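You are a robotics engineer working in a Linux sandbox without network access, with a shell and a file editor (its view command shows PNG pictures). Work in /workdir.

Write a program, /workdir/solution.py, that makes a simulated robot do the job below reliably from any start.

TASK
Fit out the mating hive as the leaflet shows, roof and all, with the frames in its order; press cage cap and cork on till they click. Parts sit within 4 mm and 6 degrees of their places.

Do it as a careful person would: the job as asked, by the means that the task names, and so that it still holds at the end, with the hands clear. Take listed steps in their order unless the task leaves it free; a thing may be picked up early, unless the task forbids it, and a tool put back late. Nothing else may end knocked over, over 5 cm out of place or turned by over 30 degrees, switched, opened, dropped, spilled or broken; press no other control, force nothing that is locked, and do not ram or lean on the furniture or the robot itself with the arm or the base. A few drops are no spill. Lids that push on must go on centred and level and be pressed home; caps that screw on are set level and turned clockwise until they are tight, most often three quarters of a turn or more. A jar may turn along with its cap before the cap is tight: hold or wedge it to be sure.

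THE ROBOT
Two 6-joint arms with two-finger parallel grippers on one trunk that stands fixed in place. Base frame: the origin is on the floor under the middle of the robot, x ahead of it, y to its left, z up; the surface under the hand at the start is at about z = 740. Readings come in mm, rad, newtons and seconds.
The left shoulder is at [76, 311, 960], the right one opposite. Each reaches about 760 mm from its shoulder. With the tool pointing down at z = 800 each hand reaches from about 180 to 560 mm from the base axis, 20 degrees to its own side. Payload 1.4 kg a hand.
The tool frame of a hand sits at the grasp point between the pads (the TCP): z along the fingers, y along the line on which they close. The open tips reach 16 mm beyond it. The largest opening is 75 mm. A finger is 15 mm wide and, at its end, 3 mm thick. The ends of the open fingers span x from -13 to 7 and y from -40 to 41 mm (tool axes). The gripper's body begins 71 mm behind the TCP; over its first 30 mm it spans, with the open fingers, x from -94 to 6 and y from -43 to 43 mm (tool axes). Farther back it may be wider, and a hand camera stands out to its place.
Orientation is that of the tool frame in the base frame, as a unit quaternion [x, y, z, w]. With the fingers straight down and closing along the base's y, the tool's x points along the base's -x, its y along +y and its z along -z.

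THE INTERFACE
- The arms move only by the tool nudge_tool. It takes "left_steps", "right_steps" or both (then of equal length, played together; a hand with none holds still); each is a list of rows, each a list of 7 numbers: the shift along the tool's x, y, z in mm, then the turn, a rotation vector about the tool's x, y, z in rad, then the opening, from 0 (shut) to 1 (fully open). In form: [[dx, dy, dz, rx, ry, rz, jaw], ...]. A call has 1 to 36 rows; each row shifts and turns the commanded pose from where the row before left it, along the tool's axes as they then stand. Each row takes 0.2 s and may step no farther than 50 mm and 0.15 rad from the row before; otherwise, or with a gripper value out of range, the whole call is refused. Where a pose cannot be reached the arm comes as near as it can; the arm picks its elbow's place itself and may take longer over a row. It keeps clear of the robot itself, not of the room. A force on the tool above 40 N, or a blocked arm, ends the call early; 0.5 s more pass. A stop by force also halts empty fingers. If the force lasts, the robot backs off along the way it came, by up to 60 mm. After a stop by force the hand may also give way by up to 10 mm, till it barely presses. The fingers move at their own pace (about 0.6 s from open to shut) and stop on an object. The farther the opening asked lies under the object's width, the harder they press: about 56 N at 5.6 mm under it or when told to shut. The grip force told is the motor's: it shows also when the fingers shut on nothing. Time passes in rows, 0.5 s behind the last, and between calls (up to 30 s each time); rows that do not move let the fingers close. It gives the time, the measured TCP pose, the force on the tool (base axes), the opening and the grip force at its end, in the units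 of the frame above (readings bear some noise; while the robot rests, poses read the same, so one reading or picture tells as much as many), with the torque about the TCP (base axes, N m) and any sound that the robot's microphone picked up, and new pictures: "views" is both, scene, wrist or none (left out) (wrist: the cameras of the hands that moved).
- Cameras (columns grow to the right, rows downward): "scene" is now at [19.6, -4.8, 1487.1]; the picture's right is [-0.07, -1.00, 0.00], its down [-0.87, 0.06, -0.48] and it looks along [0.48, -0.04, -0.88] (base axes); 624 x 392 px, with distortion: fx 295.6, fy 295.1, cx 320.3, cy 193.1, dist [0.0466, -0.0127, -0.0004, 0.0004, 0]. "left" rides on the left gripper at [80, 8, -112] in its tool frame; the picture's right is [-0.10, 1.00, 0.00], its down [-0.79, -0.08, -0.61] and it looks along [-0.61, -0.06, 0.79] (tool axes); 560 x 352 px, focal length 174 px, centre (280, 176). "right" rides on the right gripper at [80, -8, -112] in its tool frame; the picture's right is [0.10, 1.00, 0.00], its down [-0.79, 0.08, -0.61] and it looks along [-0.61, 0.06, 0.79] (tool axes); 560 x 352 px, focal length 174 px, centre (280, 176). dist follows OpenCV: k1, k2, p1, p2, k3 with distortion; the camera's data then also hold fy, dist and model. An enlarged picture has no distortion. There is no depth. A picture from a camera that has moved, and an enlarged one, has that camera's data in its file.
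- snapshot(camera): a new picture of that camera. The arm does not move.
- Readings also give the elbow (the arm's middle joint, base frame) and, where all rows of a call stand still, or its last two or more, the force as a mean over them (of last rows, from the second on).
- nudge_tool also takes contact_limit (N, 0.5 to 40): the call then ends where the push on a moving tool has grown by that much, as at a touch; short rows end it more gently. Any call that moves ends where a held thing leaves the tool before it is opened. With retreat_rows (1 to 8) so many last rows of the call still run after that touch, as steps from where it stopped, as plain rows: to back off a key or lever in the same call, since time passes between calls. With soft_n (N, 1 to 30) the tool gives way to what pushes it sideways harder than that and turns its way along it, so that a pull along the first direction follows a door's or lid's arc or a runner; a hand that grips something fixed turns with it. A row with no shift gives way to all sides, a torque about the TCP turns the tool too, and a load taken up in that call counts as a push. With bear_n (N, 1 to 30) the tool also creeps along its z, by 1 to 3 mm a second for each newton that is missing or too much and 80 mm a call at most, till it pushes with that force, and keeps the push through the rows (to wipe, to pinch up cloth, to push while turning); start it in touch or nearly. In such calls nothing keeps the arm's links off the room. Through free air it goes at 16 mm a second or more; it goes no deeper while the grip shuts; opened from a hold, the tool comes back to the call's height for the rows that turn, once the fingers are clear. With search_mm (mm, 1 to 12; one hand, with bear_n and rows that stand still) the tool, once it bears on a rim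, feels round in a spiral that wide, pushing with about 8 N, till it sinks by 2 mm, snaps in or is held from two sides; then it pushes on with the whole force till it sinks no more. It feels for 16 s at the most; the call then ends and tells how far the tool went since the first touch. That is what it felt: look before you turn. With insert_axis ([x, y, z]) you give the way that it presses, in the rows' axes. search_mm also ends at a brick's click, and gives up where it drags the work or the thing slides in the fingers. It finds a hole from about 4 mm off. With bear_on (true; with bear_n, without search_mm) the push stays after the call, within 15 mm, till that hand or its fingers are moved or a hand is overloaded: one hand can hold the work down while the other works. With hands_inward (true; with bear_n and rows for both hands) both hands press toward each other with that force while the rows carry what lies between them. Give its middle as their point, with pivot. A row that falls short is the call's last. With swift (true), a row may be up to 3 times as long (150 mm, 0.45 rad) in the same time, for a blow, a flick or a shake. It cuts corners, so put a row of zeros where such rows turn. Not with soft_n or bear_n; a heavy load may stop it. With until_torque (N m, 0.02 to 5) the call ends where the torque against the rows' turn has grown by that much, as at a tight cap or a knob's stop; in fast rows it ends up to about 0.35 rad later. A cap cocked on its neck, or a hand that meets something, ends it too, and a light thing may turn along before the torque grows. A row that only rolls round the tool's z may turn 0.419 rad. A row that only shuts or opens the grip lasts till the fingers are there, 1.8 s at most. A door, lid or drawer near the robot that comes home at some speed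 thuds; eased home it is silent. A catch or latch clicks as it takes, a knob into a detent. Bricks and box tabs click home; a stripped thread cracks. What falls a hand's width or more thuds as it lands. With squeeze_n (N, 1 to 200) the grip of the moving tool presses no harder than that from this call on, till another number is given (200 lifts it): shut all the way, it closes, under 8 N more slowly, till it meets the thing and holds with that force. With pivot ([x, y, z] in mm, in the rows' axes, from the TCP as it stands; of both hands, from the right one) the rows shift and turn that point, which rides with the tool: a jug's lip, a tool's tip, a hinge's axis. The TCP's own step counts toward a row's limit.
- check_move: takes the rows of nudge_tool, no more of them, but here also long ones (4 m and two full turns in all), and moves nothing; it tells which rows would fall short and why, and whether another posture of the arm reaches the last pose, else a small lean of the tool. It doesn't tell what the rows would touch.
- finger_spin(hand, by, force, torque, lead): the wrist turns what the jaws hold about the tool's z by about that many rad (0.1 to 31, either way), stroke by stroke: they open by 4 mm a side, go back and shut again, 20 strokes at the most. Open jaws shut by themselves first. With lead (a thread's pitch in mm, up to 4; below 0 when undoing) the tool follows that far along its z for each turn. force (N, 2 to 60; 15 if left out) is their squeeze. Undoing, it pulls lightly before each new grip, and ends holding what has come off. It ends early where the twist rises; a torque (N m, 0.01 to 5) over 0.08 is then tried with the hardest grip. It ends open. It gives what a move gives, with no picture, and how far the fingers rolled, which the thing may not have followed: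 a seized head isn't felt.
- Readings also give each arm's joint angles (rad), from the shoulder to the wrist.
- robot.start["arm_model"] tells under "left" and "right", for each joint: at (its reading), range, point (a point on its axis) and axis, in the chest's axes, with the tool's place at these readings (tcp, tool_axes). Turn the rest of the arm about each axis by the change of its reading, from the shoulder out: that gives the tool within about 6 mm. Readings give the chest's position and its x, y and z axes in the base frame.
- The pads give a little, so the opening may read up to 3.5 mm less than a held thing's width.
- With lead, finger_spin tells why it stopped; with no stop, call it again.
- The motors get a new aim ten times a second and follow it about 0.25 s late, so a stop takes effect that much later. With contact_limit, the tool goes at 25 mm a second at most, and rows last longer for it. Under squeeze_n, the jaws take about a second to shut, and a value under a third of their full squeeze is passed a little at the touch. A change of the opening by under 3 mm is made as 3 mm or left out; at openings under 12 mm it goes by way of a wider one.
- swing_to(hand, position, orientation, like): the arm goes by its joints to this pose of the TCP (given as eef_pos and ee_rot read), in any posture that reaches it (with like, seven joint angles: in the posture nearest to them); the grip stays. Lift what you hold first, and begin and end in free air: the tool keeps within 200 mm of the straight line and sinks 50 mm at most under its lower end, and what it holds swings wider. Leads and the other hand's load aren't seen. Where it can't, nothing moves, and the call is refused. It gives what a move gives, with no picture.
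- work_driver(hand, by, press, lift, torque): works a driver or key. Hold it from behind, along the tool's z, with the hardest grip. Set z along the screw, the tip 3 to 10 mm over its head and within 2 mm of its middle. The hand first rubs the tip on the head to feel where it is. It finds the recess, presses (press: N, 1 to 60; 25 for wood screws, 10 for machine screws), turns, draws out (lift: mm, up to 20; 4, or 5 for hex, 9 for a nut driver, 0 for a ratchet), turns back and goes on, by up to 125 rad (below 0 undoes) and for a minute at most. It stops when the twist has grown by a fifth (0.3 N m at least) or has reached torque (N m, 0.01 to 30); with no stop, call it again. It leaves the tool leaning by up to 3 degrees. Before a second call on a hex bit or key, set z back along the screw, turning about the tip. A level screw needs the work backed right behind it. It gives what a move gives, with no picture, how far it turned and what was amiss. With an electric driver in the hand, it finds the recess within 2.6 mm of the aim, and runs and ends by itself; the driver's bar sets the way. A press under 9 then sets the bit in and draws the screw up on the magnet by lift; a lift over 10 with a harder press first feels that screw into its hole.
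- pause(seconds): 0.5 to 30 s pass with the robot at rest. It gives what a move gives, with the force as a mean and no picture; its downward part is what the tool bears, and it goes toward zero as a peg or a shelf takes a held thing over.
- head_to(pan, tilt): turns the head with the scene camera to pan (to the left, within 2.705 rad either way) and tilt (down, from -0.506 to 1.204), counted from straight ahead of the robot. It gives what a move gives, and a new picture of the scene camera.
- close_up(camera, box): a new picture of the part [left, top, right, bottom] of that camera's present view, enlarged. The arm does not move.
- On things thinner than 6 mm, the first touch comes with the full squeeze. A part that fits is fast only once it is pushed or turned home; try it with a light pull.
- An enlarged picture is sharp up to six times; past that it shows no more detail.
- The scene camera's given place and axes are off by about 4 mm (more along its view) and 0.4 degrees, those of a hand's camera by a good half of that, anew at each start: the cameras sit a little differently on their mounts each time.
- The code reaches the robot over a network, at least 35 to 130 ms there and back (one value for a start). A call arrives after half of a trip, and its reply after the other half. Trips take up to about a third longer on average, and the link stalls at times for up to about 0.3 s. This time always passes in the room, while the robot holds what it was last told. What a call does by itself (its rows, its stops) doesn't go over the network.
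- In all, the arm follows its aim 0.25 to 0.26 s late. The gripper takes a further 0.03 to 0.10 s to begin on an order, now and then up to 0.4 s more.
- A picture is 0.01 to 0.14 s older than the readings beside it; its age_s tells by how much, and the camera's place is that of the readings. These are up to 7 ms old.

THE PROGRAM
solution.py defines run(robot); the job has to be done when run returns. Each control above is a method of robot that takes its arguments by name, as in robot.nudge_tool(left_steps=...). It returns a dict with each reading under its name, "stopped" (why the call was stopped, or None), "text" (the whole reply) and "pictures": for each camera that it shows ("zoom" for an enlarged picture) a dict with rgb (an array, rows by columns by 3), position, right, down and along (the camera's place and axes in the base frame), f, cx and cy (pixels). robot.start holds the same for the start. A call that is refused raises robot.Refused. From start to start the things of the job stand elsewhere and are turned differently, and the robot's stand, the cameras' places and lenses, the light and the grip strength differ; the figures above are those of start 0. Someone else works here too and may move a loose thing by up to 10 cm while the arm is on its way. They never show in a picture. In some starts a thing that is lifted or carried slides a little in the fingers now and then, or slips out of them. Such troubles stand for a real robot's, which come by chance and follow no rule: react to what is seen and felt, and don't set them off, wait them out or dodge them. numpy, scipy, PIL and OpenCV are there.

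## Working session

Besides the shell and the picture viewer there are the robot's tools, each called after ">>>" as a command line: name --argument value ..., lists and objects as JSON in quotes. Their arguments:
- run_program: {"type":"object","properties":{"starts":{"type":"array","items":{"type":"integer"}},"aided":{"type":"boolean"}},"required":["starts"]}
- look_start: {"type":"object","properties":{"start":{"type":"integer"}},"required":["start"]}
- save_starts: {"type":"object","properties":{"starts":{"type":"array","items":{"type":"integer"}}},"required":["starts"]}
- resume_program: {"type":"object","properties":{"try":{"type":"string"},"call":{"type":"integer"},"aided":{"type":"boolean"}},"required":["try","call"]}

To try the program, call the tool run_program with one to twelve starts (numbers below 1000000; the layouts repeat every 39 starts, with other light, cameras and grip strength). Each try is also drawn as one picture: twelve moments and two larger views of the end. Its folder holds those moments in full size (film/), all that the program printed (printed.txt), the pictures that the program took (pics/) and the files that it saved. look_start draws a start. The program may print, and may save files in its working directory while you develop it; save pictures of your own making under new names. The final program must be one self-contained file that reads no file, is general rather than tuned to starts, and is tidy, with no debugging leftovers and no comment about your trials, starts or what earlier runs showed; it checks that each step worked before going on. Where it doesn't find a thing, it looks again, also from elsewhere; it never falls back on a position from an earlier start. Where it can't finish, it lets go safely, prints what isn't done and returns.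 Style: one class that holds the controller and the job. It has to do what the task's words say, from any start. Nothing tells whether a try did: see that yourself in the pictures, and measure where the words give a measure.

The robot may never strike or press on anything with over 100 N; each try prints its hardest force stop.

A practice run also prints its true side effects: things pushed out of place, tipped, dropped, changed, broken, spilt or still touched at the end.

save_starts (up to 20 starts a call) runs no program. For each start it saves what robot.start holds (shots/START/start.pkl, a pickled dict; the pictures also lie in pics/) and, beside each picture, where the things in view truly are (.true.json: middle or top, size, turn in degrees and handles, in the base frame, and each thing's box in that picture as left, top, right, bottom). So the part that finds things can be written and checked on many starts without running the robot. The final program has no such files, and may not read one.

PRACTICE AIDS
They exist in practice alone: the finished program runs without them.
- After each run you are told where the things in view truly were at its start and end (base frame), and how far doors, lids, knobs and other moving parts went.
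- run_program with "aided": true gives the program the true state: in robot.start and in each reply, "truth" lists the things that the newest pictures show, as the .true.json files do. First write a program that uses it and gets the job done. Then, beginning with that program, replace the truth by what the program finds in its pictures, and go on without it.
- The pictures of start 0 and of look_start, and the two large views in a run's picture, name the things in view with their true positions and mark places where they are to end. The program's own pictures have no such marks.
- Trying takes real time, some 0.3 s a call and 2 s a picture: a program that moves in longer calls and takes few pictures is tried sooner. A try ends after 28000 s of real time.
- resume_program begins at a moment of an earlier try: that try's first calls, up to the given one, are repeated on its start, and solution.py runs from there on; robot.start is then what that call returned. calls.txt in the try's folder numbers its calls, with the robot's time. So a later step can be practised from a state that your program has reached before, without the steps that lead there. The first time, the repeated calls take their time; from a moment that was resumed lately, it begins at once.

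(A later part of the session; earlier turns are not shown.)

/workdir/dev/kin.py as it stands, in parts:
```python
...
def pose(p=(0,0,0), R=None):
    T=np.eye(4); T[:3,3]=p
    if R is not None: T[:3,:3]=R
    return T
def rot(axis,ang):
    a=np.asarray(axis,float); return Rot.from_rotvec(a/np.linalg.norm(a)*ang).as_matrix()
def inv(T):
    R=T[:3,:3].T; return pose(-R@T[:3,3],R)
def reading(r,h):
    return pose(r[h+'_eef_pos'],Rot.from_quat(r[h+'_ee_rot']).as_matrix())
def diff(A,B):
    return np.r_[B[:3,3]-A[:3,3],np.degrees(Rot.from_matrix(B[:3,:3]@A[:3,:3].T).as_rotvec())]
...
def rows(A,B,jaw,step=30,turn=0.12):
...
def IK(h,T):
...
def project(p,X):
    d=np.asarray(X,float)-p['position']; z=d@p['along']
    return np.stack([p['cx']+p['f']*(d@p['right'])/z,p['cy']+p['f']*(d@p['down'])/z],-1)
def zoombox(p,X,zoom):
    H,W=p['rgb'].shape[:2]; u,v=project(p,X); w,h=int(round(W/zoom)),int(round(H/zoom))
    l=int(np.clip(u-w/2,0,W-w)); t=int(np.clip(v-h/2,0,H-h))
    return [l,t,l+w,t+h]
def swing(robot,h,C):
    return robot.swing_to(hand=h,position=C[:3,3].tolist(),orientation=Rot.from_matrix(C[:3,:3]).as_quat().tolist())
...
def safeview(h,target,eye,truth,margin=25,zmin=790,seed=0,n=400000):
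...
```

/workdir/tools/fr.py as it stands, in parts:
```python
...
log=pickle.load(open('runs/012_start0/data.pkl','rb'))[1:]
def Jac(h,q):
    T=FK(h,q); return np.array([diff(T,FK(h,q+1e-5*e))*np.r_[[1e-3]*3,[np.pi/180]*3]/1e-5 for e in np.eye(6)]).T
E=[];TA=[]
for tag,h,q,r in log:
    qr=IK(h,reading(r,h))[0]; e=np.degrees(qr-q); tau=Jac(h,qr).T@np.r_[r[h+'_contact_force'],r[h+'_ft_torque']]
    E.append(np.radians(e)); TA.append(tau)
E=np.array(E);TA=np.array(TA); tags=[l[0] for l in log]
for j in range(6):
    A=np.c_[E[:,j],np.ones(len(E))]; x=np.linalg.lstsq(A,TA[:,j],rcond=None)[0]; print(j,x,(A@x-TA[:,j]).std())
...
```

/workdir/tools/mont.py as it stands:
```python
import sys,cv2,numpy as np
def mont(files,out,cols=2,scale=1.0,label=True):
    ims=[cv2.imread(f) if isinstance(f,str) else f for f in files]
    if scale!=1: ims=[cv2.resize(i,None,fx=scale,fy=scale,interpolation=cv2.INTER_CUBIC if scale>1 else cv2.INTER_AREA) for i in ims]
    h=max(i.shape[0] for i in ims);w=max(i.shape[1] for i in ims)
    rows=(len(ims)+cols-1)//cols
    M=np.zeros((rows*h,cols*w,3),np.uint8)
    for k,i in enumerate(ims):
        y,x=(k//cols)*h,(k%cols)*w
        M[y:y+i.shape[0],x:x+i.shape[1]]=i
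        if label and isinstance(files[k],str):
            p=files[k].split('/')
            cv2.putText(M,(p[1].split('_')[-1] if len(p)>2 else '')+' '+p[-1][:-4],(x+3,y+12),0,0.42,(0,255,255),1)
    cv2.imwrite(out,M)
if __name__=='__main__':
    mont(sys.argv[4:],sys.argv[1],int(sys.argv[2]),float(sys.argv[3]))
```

```bash
cd /workdir && cat > tools/fr2.py <<'EOF'
exec(open('tools/fr.py').read().split('for j in range(6):')[0])
i0=tags.index('rand'); h='left'
idx=[k for k in range(i0) if tags[k]!='out']
F=np.array([np.r_[log[k][3][h+'_contact_force'],log[k][3][h+'_ft_torque']] for k in idx]); A=np.c_[np.degrees(E[idx]),np.ones(len(idx))]
X=np.linalg.lstsq(A,F,rcond=None)[0]; print(X.T,(A@X-F).std(0),F.std(0))
J=Jac(h,log[1][2]); print(np.linalg.inv(J.T)); print(np.linalg.pinv(J[:3].T))
for k in range(27,42): print(np.degrees(E[k]),log[k][3][h+'_contact_force'],log[k][3][h+'_ft_torque'],log[k][3]['left_joint angles'])
print(log[i0+2][3]['text'][-300:])
EOF
python3 tools/fr2.py; sed -n 130,136p runs/012_start0/calls.txt | cut -c1-300
```

```text
[[-0.95  2.75 -0.42 -0.67  0.87 -3.23  1.93]
 [ 3.15 -1.83  0.13  0.81 -0.8   2.43 -1.18]
 [-2.03  0.04 -0.95 -0.34  0.83 -2.27  1.31]
 [ 0.01 -0.01  0.01  0.05  0.09 -0.01  0.01]
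 [-0.06 -0.01  0.03  0.07 -0.04 -0.04  0.02]
 [-0.06 -0.01  0.   -0.01  0.03 -0.07 -0.01]] [2.9  2.13 2.19 0.03 0.03 0.02] [3.57 2.71 2.49 0.06 0.06 0.04]
[[ 1.28  4.69 -7.57  2.86 -0.33  1.24]
 [ 1.93 -3.15  5.08 -1.97 -0.5   1.86]
 [-0.    1.53 -6.58  5.05  0.   -0.  ]
 [-0.33  0.78 -1.3   1.08  0.89 -0.11]
 [ 0.22  1.17 -1.95  1.62 -0.59  0.07]
 [-0.    0.01 -0.01  0.02  0.26 -0.97]]
[[ 1.11  0.96 -1.33 -2.29  0.43  0.09]
 [ 1.66 -0.64  0.88  1.53  0.64  0.19]
 [-0.   -1.89 -0.86  0.32 -0.    0.  ]]
[-0.32 -0.82  0.08 -0.21 -0.51  0.41] [-3.4, 2.2, -2.4] [-0.08, 0.05, -0.01] [0.593, 0.585, 0.0, 0.946, 1.33, 1.578, 0.056]
[-0.31 -0.62  0.01 -0.17 -0.5   0.32] [-2.3, 0.8, 0.1] [-0.06, 0.05, -0.03] [0.593, 0.585, 0.0, 0.946, 1.33, 1.578, 0.056]
[-0.3  -0.49  0.04 -0.17 -0.5   0.32] [-2.9, 2.3, -0.7] [-0.06, -0.04, -0.05] [0.593, 0.585, 0.0, 0.946, 1.33, 1.578, 0.056]
[-0.3  -0.31  0.14 -0.17 -0.54  0.32] [4.0, -3.8, 4.0] [0.0, 0.1, -0.02] [0.593, 0.585, 0.0, 0.946, 1.332, 1.578, 0.056]
[-0.3  -0.18  0.21 -0.19 -0.54  0.32] [2.9, -2.3, 1.4] [-0.02, 0.03, 0.0] [0.593, 0.585, 0.0, 0.948, 1.332, 1.578, 0.056]
[-0.3  -0.01  0.21 -0.19 -0.54  0.32] [-0.5, 0.3, -1.2] [-0.11, 0.03, -0.04] [0.593, 0.585, 0.0, 0.948, 1.332, 1.578, 0.056]
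[-0.31  0.2   0.1  -0.12 -0.53  0.31] [3.3, -2.6, 2.6] [-0.06, 0.06, 0.0] [0.593, 0.585, 0.0, 0.946, 1.332, 1.578, 0.056]
[-0.23  0.33  0.12 -0.1  -0.56  0.39] [-0.2, -0.7, -0.5] [-0.08, -0.01, -0.05] [0.593, 0.585, 0.0, 0.948, 1.332, 1.578, 0.056]
[-0.23  0.52  0.08 -0.07 -0.56  0.39] [1.6, -0.1, 0.5] [-0.04, -0.01, -0.03] [0.592, 0.585, 0.0, 0.946, 1.332, 1.578, 0.056]
[-0.23  0.76 -0.11  0.04 -0.56  0.38] [6.5, -4.2, 3.3] [0.0, 0.09, -0.04] [0.593, 0.585, 0.0, 0.946, 1.332, 1.578, 0.056]
[-0.23  0.89 -0.04  0.02 -0.56  0.39] [3.0, -2.1, 0.8] [-0.08, 0.01, -0.04] [0.593, 0.583, 0.0, 0.946, 1.332, 1.578, 0.056]
[-0.23  1.06 -0.04  0.02 -0.56  0.39] [1.1, -1.3, -1.3] [-0.06, -0.02, -0.06] [0.593, 0.583, 0.0, 0.946, 1.332, 1.578, 0.056]
[-0.21  1.22 -0.05  0.04 -0.56  0.4 ] [-2.0, 0.3, -3.1] [-0.09, -0.01, -0.05] [0.592, 0.583, 0.0, 0.946, 1.332, 1.578, 0.056]
[-0.26  1.42 -0.09  0.05 -0.55  0.36] [9.9, -6.6, 4.1] [-0.02, 0.09, -0.05] [0.592, 0.583, 0.0, 0.944, 1.333, 1.578, 0.056]
[-0.24 -1.01  0.27 -0.17 -0.59  0.37] [-3.1, 0.5, -0.3] [-0.05, 0.05, -0.03] [0.593, 0.585, 0.0, 0.949, 1.33, 1.578, 0.056]
: 0.0
right_joint angles: [-1.157, 0.049, 0.0, 1.7, 1.393, 1.576, -1.154]
right_elbow: [73.1, -330.0, 1224.0]
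left joints allow a turn about the tool's z of: [0.175, -1.222]
chest position: [0.0, 0.1, 959.9]
chest axes: [[1.0, 0.0, 0.0], [0.0, 1.0, 0.0], [0.0, 0.0, 1.0]]
head pan, tilt: [0.0, 0.951]
130 126.2 s nudge_tool
131 127.4 s nudge_tool
132 133.5 s nudge_tool
133 134.7 s nudge_tool
134 139.7 s nudge_tool
135 140.8 s nudge_tool
136 143.2 s nudge_tool
```

```bash
cd /workdir && cat > solution.py <<'EOF'
import sys; sys.path.insert(0,'/workdir/dev')
from kin import *
import pickle,time
np.set_printoptions(precision=2,suppress=True,linewidth=150)
def run(robot):
    log=dict(start={k:v for k,v in robot.start.items() if k!='pictures'},tiles=[],wrist=[],moves=[],t0=time.time())
    try: go(robot,log)
    finally: log['t1']=time.time(); pickle.dump(log,open('data.pkl','wb'))
def go(robot,log):
    rng=np.random.default_rng(int(robot.start['left_eef_pos'][1]*10))
    robot.swing_to(hand='right',position=[130,-560,1000],orientation=[0,1,0,0])
    robot.swing_to(hand='left',position=[130,560,1000],orientation=[0,1,0,0])
    r=robot.head_to(pan=0,tilt=0.95); pc=r['pictures']['scene']; log['scene']=r; truth=r['truth']
    uv=project(pc,[(x,y,z) for x,y,z in ((300,640,740),(300,-660,740),(190,0,740),(800,0,830))])
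    lo,hi=np.maximum(uv.min(0),0),np.minimum(uv.max(0),(624,392))
    w=int(np.ceil(max((hi-lo)[0]/3,(hi-lo)[1]/2*1.6)/8)*8); hh=w*5//8
    l=int(np.clip((lo[0]+hi[0])/2-1.5*w,0,624-3*w)); t=int(np.clip((lo[1]+hi[1])/2-hh,0,392-2*hh))
    for j in range(2):
        for i in range(3): log['tiles'].append(robot.close_up(camera='scene',box=[l+i*w,t+j*hh,l+i*w+w,t+j*hh+hh]))
    th={t['name']:t for t in truth}
    b=np.array(th['hive box']['centre']); k=np.array(th['honey frame']['centre']); c=np.array(th['crown board']['centre'])
    log['leaf']=robot.close_up(camera='scene',box=zoombox(pc,[b[0]+270,b[1]+40,920],3.5))
    if abs(b[0]-496)+abs(b[1]-12)<3: return boxtest(robot,log)
    for h,tg,eye in (('left',k+[130,0,-40],k+[110,20,290]),('left',b+[150,60,-60],b+[60,120,270]),('left',b+[-60,0,0],b+[-150,100,230]),('left',k,k+[-100,60,200]),
                     ('right',b+[150,-40,-60],b+[60,-100,270]),('right',c,c+[-30,60,240]),('right',b,b+[-100,-100,230])):
        T=safeview(h,tg,eye,truth,zmin=935,margin=15,seed=int(rng.integers(1000)),n=100000)
        if T is not None:
            try:
                swing(robot,h,T)
                log['wrist'].append((h,T,robot.nudge_tool(**{h+'_steps':[[0,0,0,0,0,0,1]]*2},views='wrist')))
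            except robot.Refused as e: print(e)
        if tg is k: robot.swing_to(hand='left',position=[130,560,1000],orientation=[0,1,0,0])
def boxtest(robot,log):
    h='right'
    B=pose([496.5,12.5,740],rot([0,0,1],np.radians(-83)))@pose([0,4.5,0])
    G=pose([111.8,0,118],np.array([[0,1,0],[1,0,0],[0,0,-1.]]).T)
    G=min([G@pose(R=rot([0,0,1],r)@rot([0,1,0],a)) for r in (0,np.pi) for a in (-.35,.35)],key=lambda g:IK(h,B@g)[0][3]+9*(not IK(h,B@g)[1]))
    C=pose([0,0,80])@B@G; r=swing(robot,h,C)
    def mv(T,jaw,tag,tail=2,**kw):
        nonlocal C
        r=robot.nudge_tool(**{h+'_steps':rows(C,T,jaw,12,0.06)[:32]+[[0,0,0,0,0,0,jaw]]*tail},**kw); C=T
        print(tag,IK(h,C)[1],diff(C,reading(r,h)),r[h+'_contact_force'],r[h+'_ft_torque'],r[h+'_opening'],r['stopped'],[(t['centre'],t['yaw'],t['tilt']) for t in r.get('truth') or [] if t['name']=='hive box'])
        log['moves'].append((tag,h,IK(h,C)[0],r)); return r
    mv(B@G,0.8,'down',views='wrist'); mv(B@G,0,'shut',4,views='both')
    B1=pose([-20,-30,0])@B; mv(B1@G,0,'slide',views='scene')
    B2=B1@pose(R=rot([0,0,1],-0.25)); mv(B2@G,0,'turn',views='scene')
    mv(pose([0,0,30])@B2@G,0,'lift',views='both'); mv(pose([0,0,60])@B2@G,0,'lift',views='both')
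    B3=pose([-30,-40,0])@B@pose(R=rot([0,0,1],-0.9)); mv(pose([0,0,60])@B3@G,0,'turn',views='scene')
    mv(B3@G,0,'set',views='scene'); mv(B3@G,0.7,'open',4); mv(pose([0,0,80])@B3@G,0.7,'up',views='both')
EOF
```

```text
(no output)
```

>>> run_program --starts '[0,1,2,12,14,15,16,20,26,29]' --aided true

```text
start 0: the program ran to its end; ended at 27 s after 21 calls; force stops 0; side effects: none; picture: runs/013_start0/film.png
truly, at the start (base frame, mm): hive box middle [496.0, 12.0, 807.0], turned -83.0 degrees; landing board middle [617.0, 245.0, 753.0], turned 170.0 degrees; mouse guard middle [760.0, 351.0, 745.0], turned -179.0 degrees; foundation frame middle [457.0, 357.0, 797.0], turned -97.0 degrees; brood frame middle [447.0, 278.0, 797.0], turned -97.0 degrees; brood frame middle [462.0, 397.0, 797.0], turned -97.0 degrees; honey frame middle [452.0, 317.0, 797.0], turned -97.0 degrees; frame feeder middle [321.0, 204.0, 787.0], turned 1.0 degrees; feeder float middle [642.0, -65.0, 782.0], turned 1.0 degrees; crown board middle [378.0, -388.0, 755.0], turned -86.0 degrees; queen cage middle [659.0, 61.0, 776.0], turned 108.0 degrees; hive roof middle [653.0, -393.0, 773.0], turned -35.0 degrees; cage cap middle [436.0, -223.0, 746.0], turned 62.0 degrees; feed cork middle [345.0, -88.0, 752.0], turned -13.0 degrees; frame rack middle [451.0, 307.0, 787.0], turned -97.0 degrees; parts block middle [600.0, 360.0, 752.0], turned -90.0 degrees
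truly, at the end (base frame, mm): hive box middle [440.0, -21.0, 820.0], turned -129.0 degrees; landing board middle [617.0, 245.0, 753.0], turned 170.0 degrees; mouse guard middle [760.0, 351.0, 745.0], turned -179.0 degrees; foundation frame middle [457.0, 357.0, 797.0], turned -97.0 degrees; brood frame middle [447.0, 278.0, 797.0], turned -97.0 degrees; brood frame middle [462.0, 397.0, 797.0], turned -97.0 degrees; honey frame middle [452.0, 317.0, 797.0], turned -97.0 degrees; frame feeder middle [321.0, 204.0, 787.0], turned 1.0 degrees; feeder float middle [642.0, -65.0, 782.0], turned 1.0 degrees; crown board middle [378.0, -388.0, 755.0], turned -86.0 degrees; queen cage middle [659.0, 61.0, 776.0], turned 108.0 degrees; hive roof middle [653.0, -393.0, 773.0], turned -35.0 degrees; cage cap middle [436.0, -223.0, 746.0], turned 62.0 degrees; feed cork middle [318.0, -73.0, 753.0], turned 7.0 degrees; frame rack middle [451.0, 307.0, 787.0], turned -97.0 degrees
down True [-2.59  3.82  6.    0.42  0.1   1.12] [4.8, 2.8, 1.9] [0.01, 0.1, 0.11] 60.1 None [([496.0, 12.0, 807.0], -83.0, 0)]
shut True [ 1.41  6.42  5.8   2.1  -0.37 -0.93] [4.1, 2.4, 2.1] [-0.05, 0.52, -0.2] 14.8 None [([498.0, 14.0, 807.0], -82.0, 0)]
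slide True [15.01 21.92  6.3   2.73 -3.84 -0.03] [9.9, 9.5, 0.9] [-0.42, -0.11, -0.29] 14.8 None [([490.0, 1.0, 807.0], -81.0, 0)]
turn True [17.89 11.54  5.3   2.15 -3.52  3.78] [10.0, 3.9, 1.9] [0.09, -0.28, 0.64] 14.8 None [([484.0, -9.0, 807.0], -90.0, 0)]
lift True [  4.19   8.84 -21.8    1.78  -0.02   0.54] [-2.9, 0.2, -9.0] [0.24, -0.57, 0.1] 14.8 None [([477.0, -12.0, 809.0], -94.0, 0)]
lift True [ -6.91  -3.66 -33.9   -1.93   3.23  -0.39] [-4.4, -0.4, -11.6] [-0.1, -0.36, -0.03] 14.8 None [([466.0, -29.0, 818.0], -95.0, 5)]
turn True [-13.21   7.4  -25.     0.27   6.29   3.68] [8.7, 7.0, -6.2] [0.27, 0.38, 0.37] 14.8 None [([439.0, -21.0, 822.0], -127.0, 8)]
set True [-14.61   2.3   24.     0.55   3.11   2.66] [1.7, 1.0, 13.9] [0.42, 0.39, 0.27] 14.8 None [([441.0, -25.0, 820.0], -129.0, 5)]
open True [-1.41  6.3   7.5   1.    0.2   1.22] [0.7, 0.8, 3.0] [0.02, 0.16, 0.11] 52.9 None [([440.0, -21.0, 820.0], -129.0, 6)]
up True [ -6.11   2.1  -14.8   -0.24   2.33   1.1 ] [-1.3, 0.0, -4.4] [0.13, -0.03, 0.07] 52.9 None [([440.0, -21.0, 820.0], -129.0, 6)]

start 1: the program ran to its end; ended at 25 s after 25 calls; force stops 0; side effects: none; picture: runs/013_start1/film.png
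truly, at the start (base frame, mm): hive box middle [578.0, -44.0, 807.0], turned -88.0 degrees; foundation frame middle [537.0, 336.0, 797.0], turned -89.0 degrees; brood frame middle [538.0, 256.0, 797.0], turned -89.0 degrees; brood frame middle [536.0, 376.0, 797.0], turned -89.0 degrees; honey frame middle [537.0, 296.0, 797.0], turned -89.0 degrees; frame feeder middle [539.0, 201.0, 797.0], turned -89.0 degrees; feeder float middle [434.0, -20.0, 782.0], turned 6.0 degrees; crown board middle [479.0, -369.0, 755.0], turned -89.0 degrees; queen cage middle [796.0, 139.0, 776.0], turned 23.0 degrees; hive roof middle [708.0, -384.0, 773.0], turned -97.0 degrees; cage cap middle [380.0, 52.0, 746.0], turned 176.0 degrees; feed cork middle [442.0, -187.0, 752.0], turned -63.0 degrees; frame rack middle [538.0, 286.0, 787.0], turned -89.0 degrees
truly, at the end (base frame, mm): hive box middle [578.0, -44.0, 807.0], turned -88.0 degrees; mouse guard middle [734.0, 44.0, 745.0], turned 78.0 degrees; foundation frame middle [537.0, 336.0, 797.0], turned -89.0 degrees; brood frame middle [538.0, 256.0, 797.0], turned -89.0 degrees; brood frame middle [536.0, 376.0, 797.0], turned -89.0 degrees; honey frame middle [537.0, 296.0, 797.0], turned -89.0 degrees; frame feeder middle [539.0, 201.0, 797.0], turned -89.0 degrees; feeder float middle [434.0, -20.0, 782.0], turned 6.0 degrees; crown board middle [479.0, -369.0, 755.0], turned -89.0 degrees; queen cage middle [796.0, 139.0, 776.0], turned 23.0 degrees; hive roof middle [708.0, -384.0, 773.0], turned -97.0 degrees; cage cap middle [380.0, 52.0, 746.0], turned 176.0 degrees; feed cork middle [442.0, -187.0, 752.0], turned -63.0 degrees; frame rack middle [538.0, 286.0, 787.0], turned -89.0 degrees; leaflet middle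 [935.0, 26.0, 873.0], turned -92.0 degrees

start 2: the program ran to its end; ended at 26 s after 25 calls; force stops 0; side effects: none; picture: runs/013_start2/film.png
truly, at the start (base frame, mm): hive box middle [469.0, -38.0, 807.0], turned -89.0 degrees; landing board middle [561.0, 196.0, 753.0], turned -91.0 degrees; foundation frame middle [375.0, 308.0, 797.0], turned -95.0 degrees; brood frame middle [368.0, 228.0, 797.0], turned -95.0 degrees; brood frame middle [378.0, 348.0, 797.0], turned -95.0 degrees; honey frame middle [371.0, 268.0, 797.0], turned -95.0 degrees; frame feeder middle [363.0, 173.0, 797.0], turned -95.0 degrees; feeder float middle [319.0, 37.0, 782.0], turned 6.0 degrees; crown board middle [380.0, -362.0, 755.0], turned -91.0 degrees; queen cage middle [749.0, 131.0, 776.0], turned 101.0 degrees; hive roof middle [619.0, -341.0, 773.0], turned 93.0 degrees; feed cork middle [329.0, -109.0, 752.0], turned -165.0 degrees; frame rack middle [370.0, 258.0, 787.0], turned -95.0 degrees; parts block middle [600.0, 310.0, 752.0], turned -90.0 degrees
truly, at the end (base frame, mm): hive box middle [469.0, -38.0, 807.0], turned -89.0 degrees; landing board middle [561.0, 196.0, 753.0], turned -91.0 degrees; mouse guard middle [607.0, 22.0, 745.0], turned -75.0 degrees; foundation frame middle [375.0, 308.0, 797.0], turned -95.0 degrees; brood frame middle [368.0, 228.0, 797.0], turned -95.0 degrees; brood frame middle [378.0, 348.0, 797.0], turned -95.0 degrees; honey frame middle [371.0, 268.0, 797.0], turned -95.0 degrees; frame feeder middle [363.0, 173.0, 797.0], turned -95.0 degrees; feeder float middle [319.0, 37.0, 782.0], turned 6.0 degrees; crown board middle [380.0, -362.0, 755.0], turned -91.0 degrees; queen cage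 middle [749.0, 131.0, 776.0], turned 101.0 degrees; hive roof middle [619.0, -341.0, 773.0], turned 93.0 degrees; feed cork middle [329.0, -109.0, 752.0], turned -165.0 degrees; frame rack middle [370.0, 258.0, 787.0], turned -95.0 degrees; parts block middle [600.0, 310.0, 752.0], turned -90.0 degrees

start 12: the program ran to its end; ended at 28 s after 25 calls; force stops 0; side effects: none; picture: runs/013_start12/film.png
truly, at the start (base frame, mm): hive box middle [543.0, -74.0, 807.0], turned -98.0 degrees; landing board middle [616.0, 123.0, 753.0], turned -161.0 degrees; mouse guard middle [757.0, 136.0, 745.0], turned -129.0 degrees; foundation frame middle [396.0, 261.0, 797.0], turned -79.0 degrees; brood frame middle [412.0, 183.0, 797.0], turned -79.0 degrees; brood frame middle [388.0, 301.0, 797.0], turned -79.0 degrees; honey frame middle [404.0, 222.0, 797.0], turned -79.0 degrees; frame feeder middle [422.0, 129.0, 797.0], turned -79.0 degrees; feeder float middle [330.0, -148.0, 782.0], turned -5.0 degrees; crown board middle [395.0, -452.0, 755.0], turned -88.0 degrees; hive roof middle [616.0, -367.0, 773.0], turned -84.0 degrees; cage cap middle [396.0, -121.0, 746.0], turned 113.0 degrees; feed cork middle [386.0, -251.0, 752.0], turned -82.0 degrees; frame rack middle [406.0, 212.0, 787.0], turned -79.0 degrees; parts block middle [600.0, 260.0, 752.0], turned -90.0 degrees
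truly, at the end (base frame, mm): hive box middle [516.0, -61.0, 807.0], turned -99.0 degrees; landing board middle [616.0, 123.0, 753.0], turned -161.0 degrees; mouse guard middle [757.0, 136.0, 745.0], turned -129.0 degrees; foundation frame middle [396.0, 261.0, 797.0], turned -79.0 degrees; brood frame middle [412.0, 183.0, 797.0], turned -79.0 degrees; brood frame middle [388.0, 301.0, 797.0], turned -79.0 degrees; honey frame middle [404.0, 222.0, 797.0], turned -79.0 degrees; frame feeder middle [422.0, 129.0, 797.0], turned -79.0 degrees; feeder float middle [330.0, -148.0, 782.0], turned -5.0 degrees; crown board middle [395.0, -452.0, 755.0], turned -88.0 degrees; queen cage middle [685.0, -76.0, 776.0], turned -180.0 degrees; hive roof middle [616.0, -367.0, 773.0], turned -84.0 degrees; cage cap middle [396.0, -121.0, 746.0], turned 113.0 degrees; feed cork middle [386.0, -251.0, 752.0], turned -82.0 degrees; leaflet middle [855.0, -142.0, 873.0], turned -89.0 degrees; frame rack middle [406.0, 212.0, 787.0], turned -79.0 degrees

start 14: the program ran to its end; ended at 26 s after 25 calls; force stops 0; side effects: none; picture: runs/013_start14/film.png
truly, at the start (base frame, mm): hive box middle [476.0, -210.0, 807.0], turned -9.0 degrees; landing board middle [568.0, 31.0, 753.0], turned 29.0 degrees; mouse guard middle [647.0, 226.0, 745.0], turned -43.0 degrees; foundation frame middle [386.0, 214.0, 797.0], turned -94.0 degrees; brood frame middle [381.0, 134.0, 797.0], turned -94.0 degrees; brood frame middle [389.0, 254.0, 797.0], turned -94.0 degrees; honey frame middle [384.0, 174.0, 797.0], turned -94.0 degrees; frame feeder middle [378.0, 79.0, 797.0], turned -94.0 degrees; feeder float middle [275.0, -83.0, 782.0], turned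 -117.0 degrees; crown board middle [354.0, -468.0, 755.0], turned -85.0 degrees; queen cage middle [370.0, -36.0, 776.0], turned 63.0 degrees; hive roof middle [559.0, -552.0, 773.0], turned -92.0 degrees; cage cap middle [505.0, -372.0, 746.0], turned -155.0 degrees; feed cork middle [468.0, -34.0, 752.0], turned 44.0 degrees; frame rack middle [383.0, 164.0, 787.0], turned -94.0 degrees; parts block middle [550.0, 210.0, 752.0], turned -90.0 degrees
truly, at the end (base frame, mm): hive box middle [476.0, -210.0, 807.0], turned -9.0 degrees; landing board middle [568.0, 31.0, 753.0], turned 29.0 degrees; mouse guard middle [647.0, 226.0, 745.0], turned -43.0 degrees; foundation frame middle [386.0, 214.0, 797.0], turned -94.0 degrees; brood frame middle [381.0, 134.0, 797.0], turned -94.0 degrees; brood frame middle [389.0, 254.0, 797.0], turned -94.0 degrees; honey frame middle [384.0, 174.0, 797.0], turned -94.0 degrees; frame feeder middle [378.0, 79.0, 797.0], turned -94.0 degrees; feeder float middle [275.0, -83.0, 782.0], turned -117.0 degrees; crown board middle [354.0, -468.0, 755.0], turned -85.0 degrees; queen cage middle [370.0, -36.0, 776.0], turned 63.0 degrees; hive roof middle [559.0, -552.0, 773.0], turned -92.0 degrees; cage cap middle [505.0, -372.0, 746.0], turned -155.0 degrees; feed cork middle [468.0, -34.0, 752.0], turned 44.0 degrees; leaflet middle [809.0, -77.0, 873.0], turned -94.0 degrees

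start 15: the program ran to its end; ended at 27 s after 25 calls; force stops 0; side effects: none; picture: runs/013_start15/film.png
truly, at the start (base frame, mm): hive box middle [365.0, -79.0, 807.0], turned -3.0 degrees; landing board middle [595.0, 25.0, 753.0], turned -17.0 degrees; mouse guard middle [750.0, 344.0, 745.0], turned 137.0 degrees; foundation frame middle [344.0, 383.0, 797.0], turned -68.0 degrees; brood frame middle [374.0, 309.0, 797.0], turned -68.0 degrees; brood frame middle [328.0, 420.0, 797.0], turned -68.0 degrees; honey frame middle [359.0, 346.0, 797.0], turned -68.0 degrees; frame feeder middle [435.0, 102.0, 787.0], turned -70.0 degrees; feeder float middle [287.0, 92.0, 782.0], turned 19.0 degrees; crown board middle [360.0, -324.0, 755.0], turned -93.0 degrees; queen cage middle [622.0, 133.0, 776.0], turned -140.0 degrees; hive roof middle [596.0, -360.0, 773.0], turned 2.0 degrees; feed cork middle [641.0, -77.0, 752.0], turned -154.0 degrees; frame rack middle [363.0, 337.0, 787.0], turned -68.0 degrees; parts block middle [550.0, 360.0, 752.0], turned -90.0 degrees
truly, at the end (base frame, mm): hive box middle [365.0, -79.0, 807.0], turned -3.0 degrees; landing board middle [595.0, 25.0, 753.0], turned -17.0 degrees; mouse guard middle [750.0, 344.0, 745.0], turned 137.0 degrees; foundation frame middle [344.0, 383.0, 797.0], turned -68.0 degrees; brood frame middle [374.0, 309.0, 797.0], turned -68.0 degrees; brood frame middle [328.0, 420.0, 797.0], turned -68.0 degrees; honey frame middle [359.0, 346.0, 797.0], turned -68.0 degrees; frame feeder middle [435.0, 102.0, 787.0], turned -70.0 degrees; feeder float middle [287.0, 92.0, 782.0], turned 19.0 degrees; crown board middle [360.0, -324.0, 755.0], turned -93.0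 degrees; queen cage middle [622.0, 133.0, 776.0], turned -140.0 degrees; hive roof middle [596.0, -360.0, 773.0], turned 2.0 degrees; cage cap middle [568.0, -80.0, 746.0], turned 116.0 degrees; feed cork middle [641.0, -77.0, 752.0], turned -154.0 degrees; frame rack middle [363.0, 337.0, 787.0], turned -68.0 degrees

start 16: the program ran to its end; ended at 24 s after 25 calls; force stops 0; side effects: none; picture: runs/013_start16/film.png
truly, at the start (base frame, mm): hive box middle [568.0, -132.0, 807.0], turned -93.0 degrees; landing board middle [761.0, 62.0, 753.0], turned 104.0 degrees; mouse guard middle [651.0, 102.0, 745.0], turned -51.0 degrees; foundation frame middle [516.0, 203.0, 797.0], turned -89.0 degrees; brood frame middle [517.0, 123.0, 797.0], turned -89.0 degrees; brood frame middle [515.0, 243.0, 797.0], turned -89.0 degrees; honey frame middle [517.0, 163.0, 797.0], turned -89.0 degrees; frame feeder middle [518.0, 68.0, 797.0], turned -89.0 degrees; feeder float middle [421.0, -74.0, 782.0], turned -20.0 degrees; crown board middle [477.0, -472.0, 755.0], turned -94.0 degrees; queen cage middle [733.0, -81.0, 776.0], turned -25.0 degrees; hive roof middle [686.0, -485.0, 773.0], turned -85.0 degrees; cage cap middle [497.0, -314.0, 746.0], turned -39.0 degrees; feed cork middle [437.0, -300.0, 752.0], turned -146.0 degrees; frame rack middle [517.0, 153.0, 787.0], turned -89.0 degrees
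truly, at the end (base frame, mm): hive box middle [568.0, -132.0, 807.0], turned -93.0 degrees; landing board middle [761.0, 62.0, 753.0], turned 104.0 degrees; mouse guard middle [651.0, 102.0, 745.0], turned -51.0 degrees; foundation frame middle [516.0, 203.0, 797.0], turned -89.0 degrees; brood frame middle [517.0, 123.0, 797.0], turned -89.0 degrees; brood frame middle [515.0, 243.0, 797.0], turned -89.0 degrees; honey frame middle [517.0, 163.0, 797.0], turned -89.0 degrees; frame feeder middle [518.0, 68.0, 797.0], turned -89.0 degrees; feeder float middle [421.0, -74.0, 782.0], turned -20.0 degrees; crown board middle [477.0, -472.0, 755.0], turned -94.0 degrees; queen cage middle [733.0, -81.0, 776.0], turned -25.0 degrees; hive roof middle [686.0, -485.0, 773.0], turned -85.0 degrees; cage cap middle [497.0, -314.0, 746.0], turned -39.0 degrees; feed cork middle [437.0, -300.0, 752.0], turned -146.0 degrees; frame rack middle [517.0, 153.0, 787.0], turned -89.0 degrees; leaflet middle [944.0, -153.0, 873.0], turned -93.0 degrees

start 20: the program ran to its end; ended at 28 s after 25 calls; force stops 0; side effects: none; picture: runs/013_start20/film.png
truly, at the start (base frame, mm): hive box middle [436.0, 50.0, 807.0], turned -90.0 degrees; landing board middle [545.0, 288.0, 753.0], turned -9.0 degrees; mouse guard middle [428.0, 572.0, 745.0], turned 158.0 degrees; foundation frame middle [366.0, 400.0, 797.0], turned -88.0 degrees; brood frame middle [369.0, 320.0, 797.0], turned -88.0 degrees; brood frame middle [364.0, 440.0, 797.0], turned -88.0 degrees; honey frame middle [367.0, 360.0, 797.0], turned -88.0 degrees; frame feeder middle [370.0, 265.0, 797.0], turned -88.0 degrees; feeder float middle [295.0, 87.0, 782.0], turned -1.0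 degrees; crown board middle [325.0, -298.0, 755.0], turned -91.0 degrees; queen cage middle [530.0, 500.0, 776.0], turned 41.0 degrees; hive roof middle [546.0, -264.0, 773.0], turned -99.0 degrees; cage cap middle [363.0, -111.0, 746.0], turned -8.0 degrees; feed cork middle [258.0, 177.0, 752.0], turned -6.0 degrees; frame rack middle [367.0, 350.0, 787.0], turned -88.0 degrees; parts block middle [550.0, 410.0, 752.0], turned -90.0 degrees
truly, at the end (base frame, mm): hive box middle [436.0, 50.0, 807.0], turned -90.0 degrees; landing board middle [545.0, 288.0, 753.0], turned -9.0 degrees; mouse guard middle [428.0, 572.0, 745.0], turned 158.0 degrees; foundation frame middle [366.0, 400.0, 797.0], turned -88.0 degrees; brood frame middle [369.0, 320.0, 797.0], turned -88.0 degrees; brood frame middle [364.0, 440.0, 797.0], turned -88.0 degrees; honey frame middle [367.0, 360.0, 797.0], turned -88.0 degrees; frame feeder middle [370.0, 265.0, 797.0], turned -88.0 degrees; feeder float middle [295.0, 87.0, 782.0], turned -1.0 degrees; crown board middle [325.0, -298.0, 755.0], turned -91.0 degrees; queen cage middle [530.0, 500.0, 776.0], turned 41.0 degrees; hive roof middle [546.0, -264.0, 773.0], turned -99.0 degrees; cage cap middle [363.0, -111.0, 746.0], turned -8.0 degrees; feed cork middle [258.0, 177.0, 752.0], turned -6.0 degrees; frame rack middle [367.0, 350.0, 787.0], turned -88.0 degrees; leaflet middle [804.0, 135.0, 873.0], turned -89.0 degrees

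start 26: the program ran to its end; ended at 26 s after 25 calls; force stops 0; side effects: none; picture: runs/013_start26/film.png
truly, at the start (base frame, mm): hive box middle [450.0, -59.0, 807.0], turned -94.0 degrees; landing board middle [631.0, -66.0, 753.0], turned -120.0 degrees; mouse guard middle [627.0, 197.0, 745.0], turned -2.0 degrees; foundation frame middle [361.0, 291.0, 797.0], turned -84.0 degrees; brood frame middle [370.0, 211.0, 797.0], turned -84.0 degrees; brood frame middle [357.0, 331.0, 797.0], turned -84.0 degrees; honey frame middle [366.0, 251.0, 797.0], turned -84.0 degrees; frame feeder middle [376.0, 157.0, 797.0], turned -84.0 degrees; feeder float middle [301.0, -95.0, 782.0], turned -6.0 degrees; crown board middle [321.0, -422.0, 755.0], turned -90.0 degrees; queen cage middle [689.0, 303.0, 776.0], turned -175.0 degrees; hive roof middle [544.0, -338.0, 773.0], turned -91.0 degrees; cage cap middle [331.0, -251.0, 746.0], turned 153.0 degrees; feed cork middle [590.0, 51.0, 752.0], turned 52.0 degrees; frame rack middle [367.0, 241.0, 787.0], turned -84.0 degrees
truly, at the end (base frame, mm): hive box middle [450.0, -59.0, 807.0], turned -94.0 degrees; landing board middle [631.0, -66.0, 753.0], turned -120.0 degrees; mouse guard middle [627.0, 197.0, 745.0], turned -2.0 degrees; foundation frame middle [361.0, 291.0, 797.0], turned -84.0 degrees; brood frame middle [370.0, 211.0, 797.0], turned -84.0 degrees; brood frame middle [357.0, 331.0, 797.0], turned -84.0 degrees; honey frame middle [366.0, 251.0, 797.0], turned -84.0 degrees; frame feeder middle [376.0, 157.0, 797.0], turned -84.0 degrees; feeder float middle [301.0, -95.0, 782.0], turned -6.0 degrees; crown board middle [321.0, -422.0, 755.0], turned -90.0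 degrees; queen cage middle [689.0, 303.0, 776.0], turned -175.0 degrees; hive roof middle [544.0, -338.0, 773.0], turned -91.0 degrees; cage cap middle [331.0, -251.0, 746.0], turned 153.0 degrees; feed cork middle [590.0, 51.0, 752.0], turned 52.0 degrees; frame rack middle [367.0, 241.0, 787.0], turned -84.0 degrees

start 29: the program ran to its end; ended at 27 s after 25 calls; force stops 0; side effects: none; picture: runs/013_start29/film.png
truly, at the start (base frame, mm): hive box middle [434.0, -48.0, 807.0], turned -90.0 degrees; landing board middle [582.0, 79.0, 753.0], turned 94.0 degrees; foundation frame middle [399.0, 285.0, 797.0], turned -103.0 degrees; brood frame middle [381.0, 207.0, 797.0], turned -103.0 degrees; brood frame middle [408.0, 324.0, 797.0], turned -103.0 degrees; honey frame middle [390.0, 246.0, 797.0], turned -103.0 degrees; frame feeder middle [368.0, 153.0, 797.0], turned -103.0 degrees; feeder float middle [278.0, -96.0, 782.0], turned 151.0 degrees; crown board middle [320.0, -463.0, 755.0], turned 93.0 degrees; queen cage middle [297.0, 412.0, 776.0], turned -44.0 degrees; hive roof middle [534.0, -331.0, 773.0], turned -82.0 degrees; feed cork middle [332.0, -273.0, 752.0], turned 49.0 degrees; frame rack middle [387.0, 236.0, 787.0], turned -103.0 degrees; parts block middle [550.0, 310.0, 752.0], turned -90.0 degrees
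truly, at the end (base frame, mm): hive box middle [434.0, -48.0, 807.0], turned -90.0 degrees; landing board middle [582.0, 79.0, 753.0], turned 94.0 degrees; mouse guard middle [739.0, 319.0, 745.0], turned -93.0 degrees; foundation frame middle [399.0, 285.0, 797.0], turned -103.0 degrees; brood frame middle [381.0, 207.0, 797.0], turned -103.0 degrees; brood frame middle [408.0, 324.0, 797.0], turned -103.0 degrees; honey frame middle [390.0, 246.0, 797.0], turned -103.0 degrees; frame feeder middle [368.0, 153.0, 797.0], turned -103.0 degrees; feeder float middle [278.0, -96.0, 782.0], turned 151.0 degrees; crown board middle [320.0, -463.0, 755.0], turned 93.0 degrees; queen cage middle [297.0, 412.0, 776.0], turned -44.0 degrees; hive roof middle [534.0, -331.0, 773.0], turned -82.0 degrees; feed cork middle [332.0, -273.0, 752.0], turned 49.0 degrees; leaflet middle [783.0, -129.0, 873.0], turned -97.0 degrees
```

```bash
cd /workdir; cat runs/013_start0/printed.txt; python3 -c "
import pickle,glob
L=[(pickle.load(open(f,'rb')),f) for f in glob.glob('runs/013*/data.pkl')]
t=min(d['t0'] for d,f in L)
for d,f in sorted(L,key=lambda a:a[0]['t0']): print(f,round(d['t0']-t),round(d['t1']-t),len(d['wrist']))"
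```

```text
down True [-2.59  3.82  6.    0.42  0.1   1.12] [4.8, 2.8, 1.9] [0.01, 0.1, 0.11] 60.1 None [([496.0, 12.0, 807.0], -83.0, 0)]
shut True [ 1.41  6.42  5.8   2.1  -0.37 -0.93] [4.1, 2.4, 2.1] [-0.05, 0.52, -0.2] 14.8 None [([498.0, 14.0, 807.0], -82.0, 0)]
slide True [15.01 21.92  6.3   2.73 -3.84 -0.03] [9.9, 9.5, 0.9] [-0.42, -0.11, -0.29] 14.8 None [([490.0, 1.0, 807.0], -81.0, 0)]
turn True [17.89 11.54  5.3   2.15 -3.52  3.78] [10.0, 3.9, 1.9] [0.09, -0.28, 0.64] 14.8 None [([484.0, -9.0, 807.0], -90.0, 0)]
lift True [  4.19   8.84 -21.8    1.78  -0.02   0.54] [-2.9, 0.2, -9.0] [0.24, -0.57, 0.1] 14.8 None [([477.0, -12.0, 809.0], -94.0, 0)]
lift True [ -6.91  -3.66 -33.9   -1.93   3.23  -0.39] [-4.4, -0.4, -11.6] [-0.1, -0.36, -0.03] 14.8 None [([466.0, -29.0, 818.0], -95.0, 5)]
turn True [-13.21   7.4  -25.     0.27   6.29   3.68] [8.7, 7.0, -6.2] [0.27, 0.38, 0.37] 14.8 None [([439.0, -21.0, 822.0], -127.0, 8)]
set True [-14.61   2.3   24.     0.55   3.11   2.66] [1.7, 1.0, 13.9] [0.42, 0.39, 0.27] 14.8 None [([441.0, -25.0, 820.0], -129.0, 5)]
open True [-1.41  6.3   7.5   1.    0.2   1.22] [0.7, 0.8, 3.0] [0.02, 0.16, 0.11] 52.9 None [([440.0, -21.0, 820.0], -129.0, 6)]
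up True [ -6.11   2.1  -14.8   -0.24   2.33   1.1 ] [-1.3, 0.0, -4.4] [0.13, -0.03, 0.07] 52.9 None [([440.0, -21.0, 820.0], -129.0, 6)]
runs/013_start14/data.pkl 0 61 7
runs/013_start12/data.pkl 7 69 7
runs/013_start26/data.pkl 8 68 7
runs/013_start15/data.pkl 8 67 7
runs/013_start1/data.pkl 54 106 7
runs/013_start16/data.pkl 63 114 7
runs/013_start20/data.pkl 65 118 7
runs/013_start29/data.pkl 66 116 7
runs/013_start2/data.pkl 94 141 7
runs/013_start0/data.pkl 97 155 0
```

```bash
cd /workdir
python3 - <<'EOF'
import sys; sys.path.insert(0,'tools')
from mont import mont
import pickle,glob,numpy as np
ims=[]
for f in sorted(glob.glob('runs/013*/data.pkl'))[:9]:
    d=pickle.load(open(f,'rb')); ims.append(np.ascontiguousarray(d['leaf']['pictures']['zoom']['rgb'][40:330,120:620,::-1]))
mont(ims,'view/a.png',3,1.05)
for t in d['tiles']: print({k:v for k,v in t['pictures']['zoom'].items() if k!='rgb'})
mont([np.ascontiguousarray(t['pictures']['zoom']['rgb'][...,::-1]) for t in d['tiles']],'view/b.png',3,0.8)
EOF
```

```text
{'position': array([ 2.7300e+01, -2.0000e-01,  1.4952e+03]), 'right': array([-0.0027, -1.    ,  0.    ]), 'down': array([-0.8142,  0.0022, -0.5806]), 'along': array([ 0.5806, -0.0015, -0.8142]), 'f': 1111.4, 'cx': 913.8, 'cy': 288.4, 'age_s': 0.067}
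{'position': array([ 2.7300e+01, -2.0000e-01,  1.4952e+03]), 'right': array([-0.0026, -1.    ,  0.    ]), 'down': array([-0.8142,  0.0021, -0.5806]), 'along': array([ 0.5806, -0.0015, -0.8142]), 'f': 1108.0, 'cx': 302.0, 'cy': 288.4, 'age_s': 0.093}
{'position': array([ 2.7300e+01, -2.0000e-01,  1.4952e+03]), 'right': array([-0.0026, -1.    ,  0.    ]), 'down': array([-0.8142,  0.0021, -0.5806]), 'along': array([ 0.5806, -0.0015, -0.8142]), 'f': 1113.1, 'cx': -309.2, 'cy': 288.6, 'age_s': 0.086}
{'position': array([ 2.7300e+01, -2.0000e-01,  1.4952e+03]), 'right': array([-0.0026, -1.    ,  0.    ]), 'down': array([-0.8142,  0.0021, -0.5806]), 'along': array([ 0.5806, -0.0015, -0.8142]), 'f': 1114.0, 'cx': 914.4, 'cy': -98.4, 'age_s': 0.079}
{'position': array([ 2.7300e+01, -2.0000e-01,  1.4952e+03]), 'right': array([-0.0026, -1.    ,  0.    ]), 'down': array([-0.8142,  0.0021, -0.5806]), 'along': array([ 0.5806, -0.0015, -0.8142]), 'f': 1114.8, 'cx': 302.0, 'cy': -100.0, 'age_s': 0.072}
{'position': array([ 2.7300e+01, -2.0000e-01,  1.4952e+03]), 'right': array([-0.0026, -1.    ,  0.    ]), 'down': array([-0.8142,  0.0021, -0.5806]), 'along': array([ 0.5806, -0.0015, -0.8142]), 'f': 1114.8, 'cx': -309.4, 'cy': -98.2, 'age_s': 0.065}
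```

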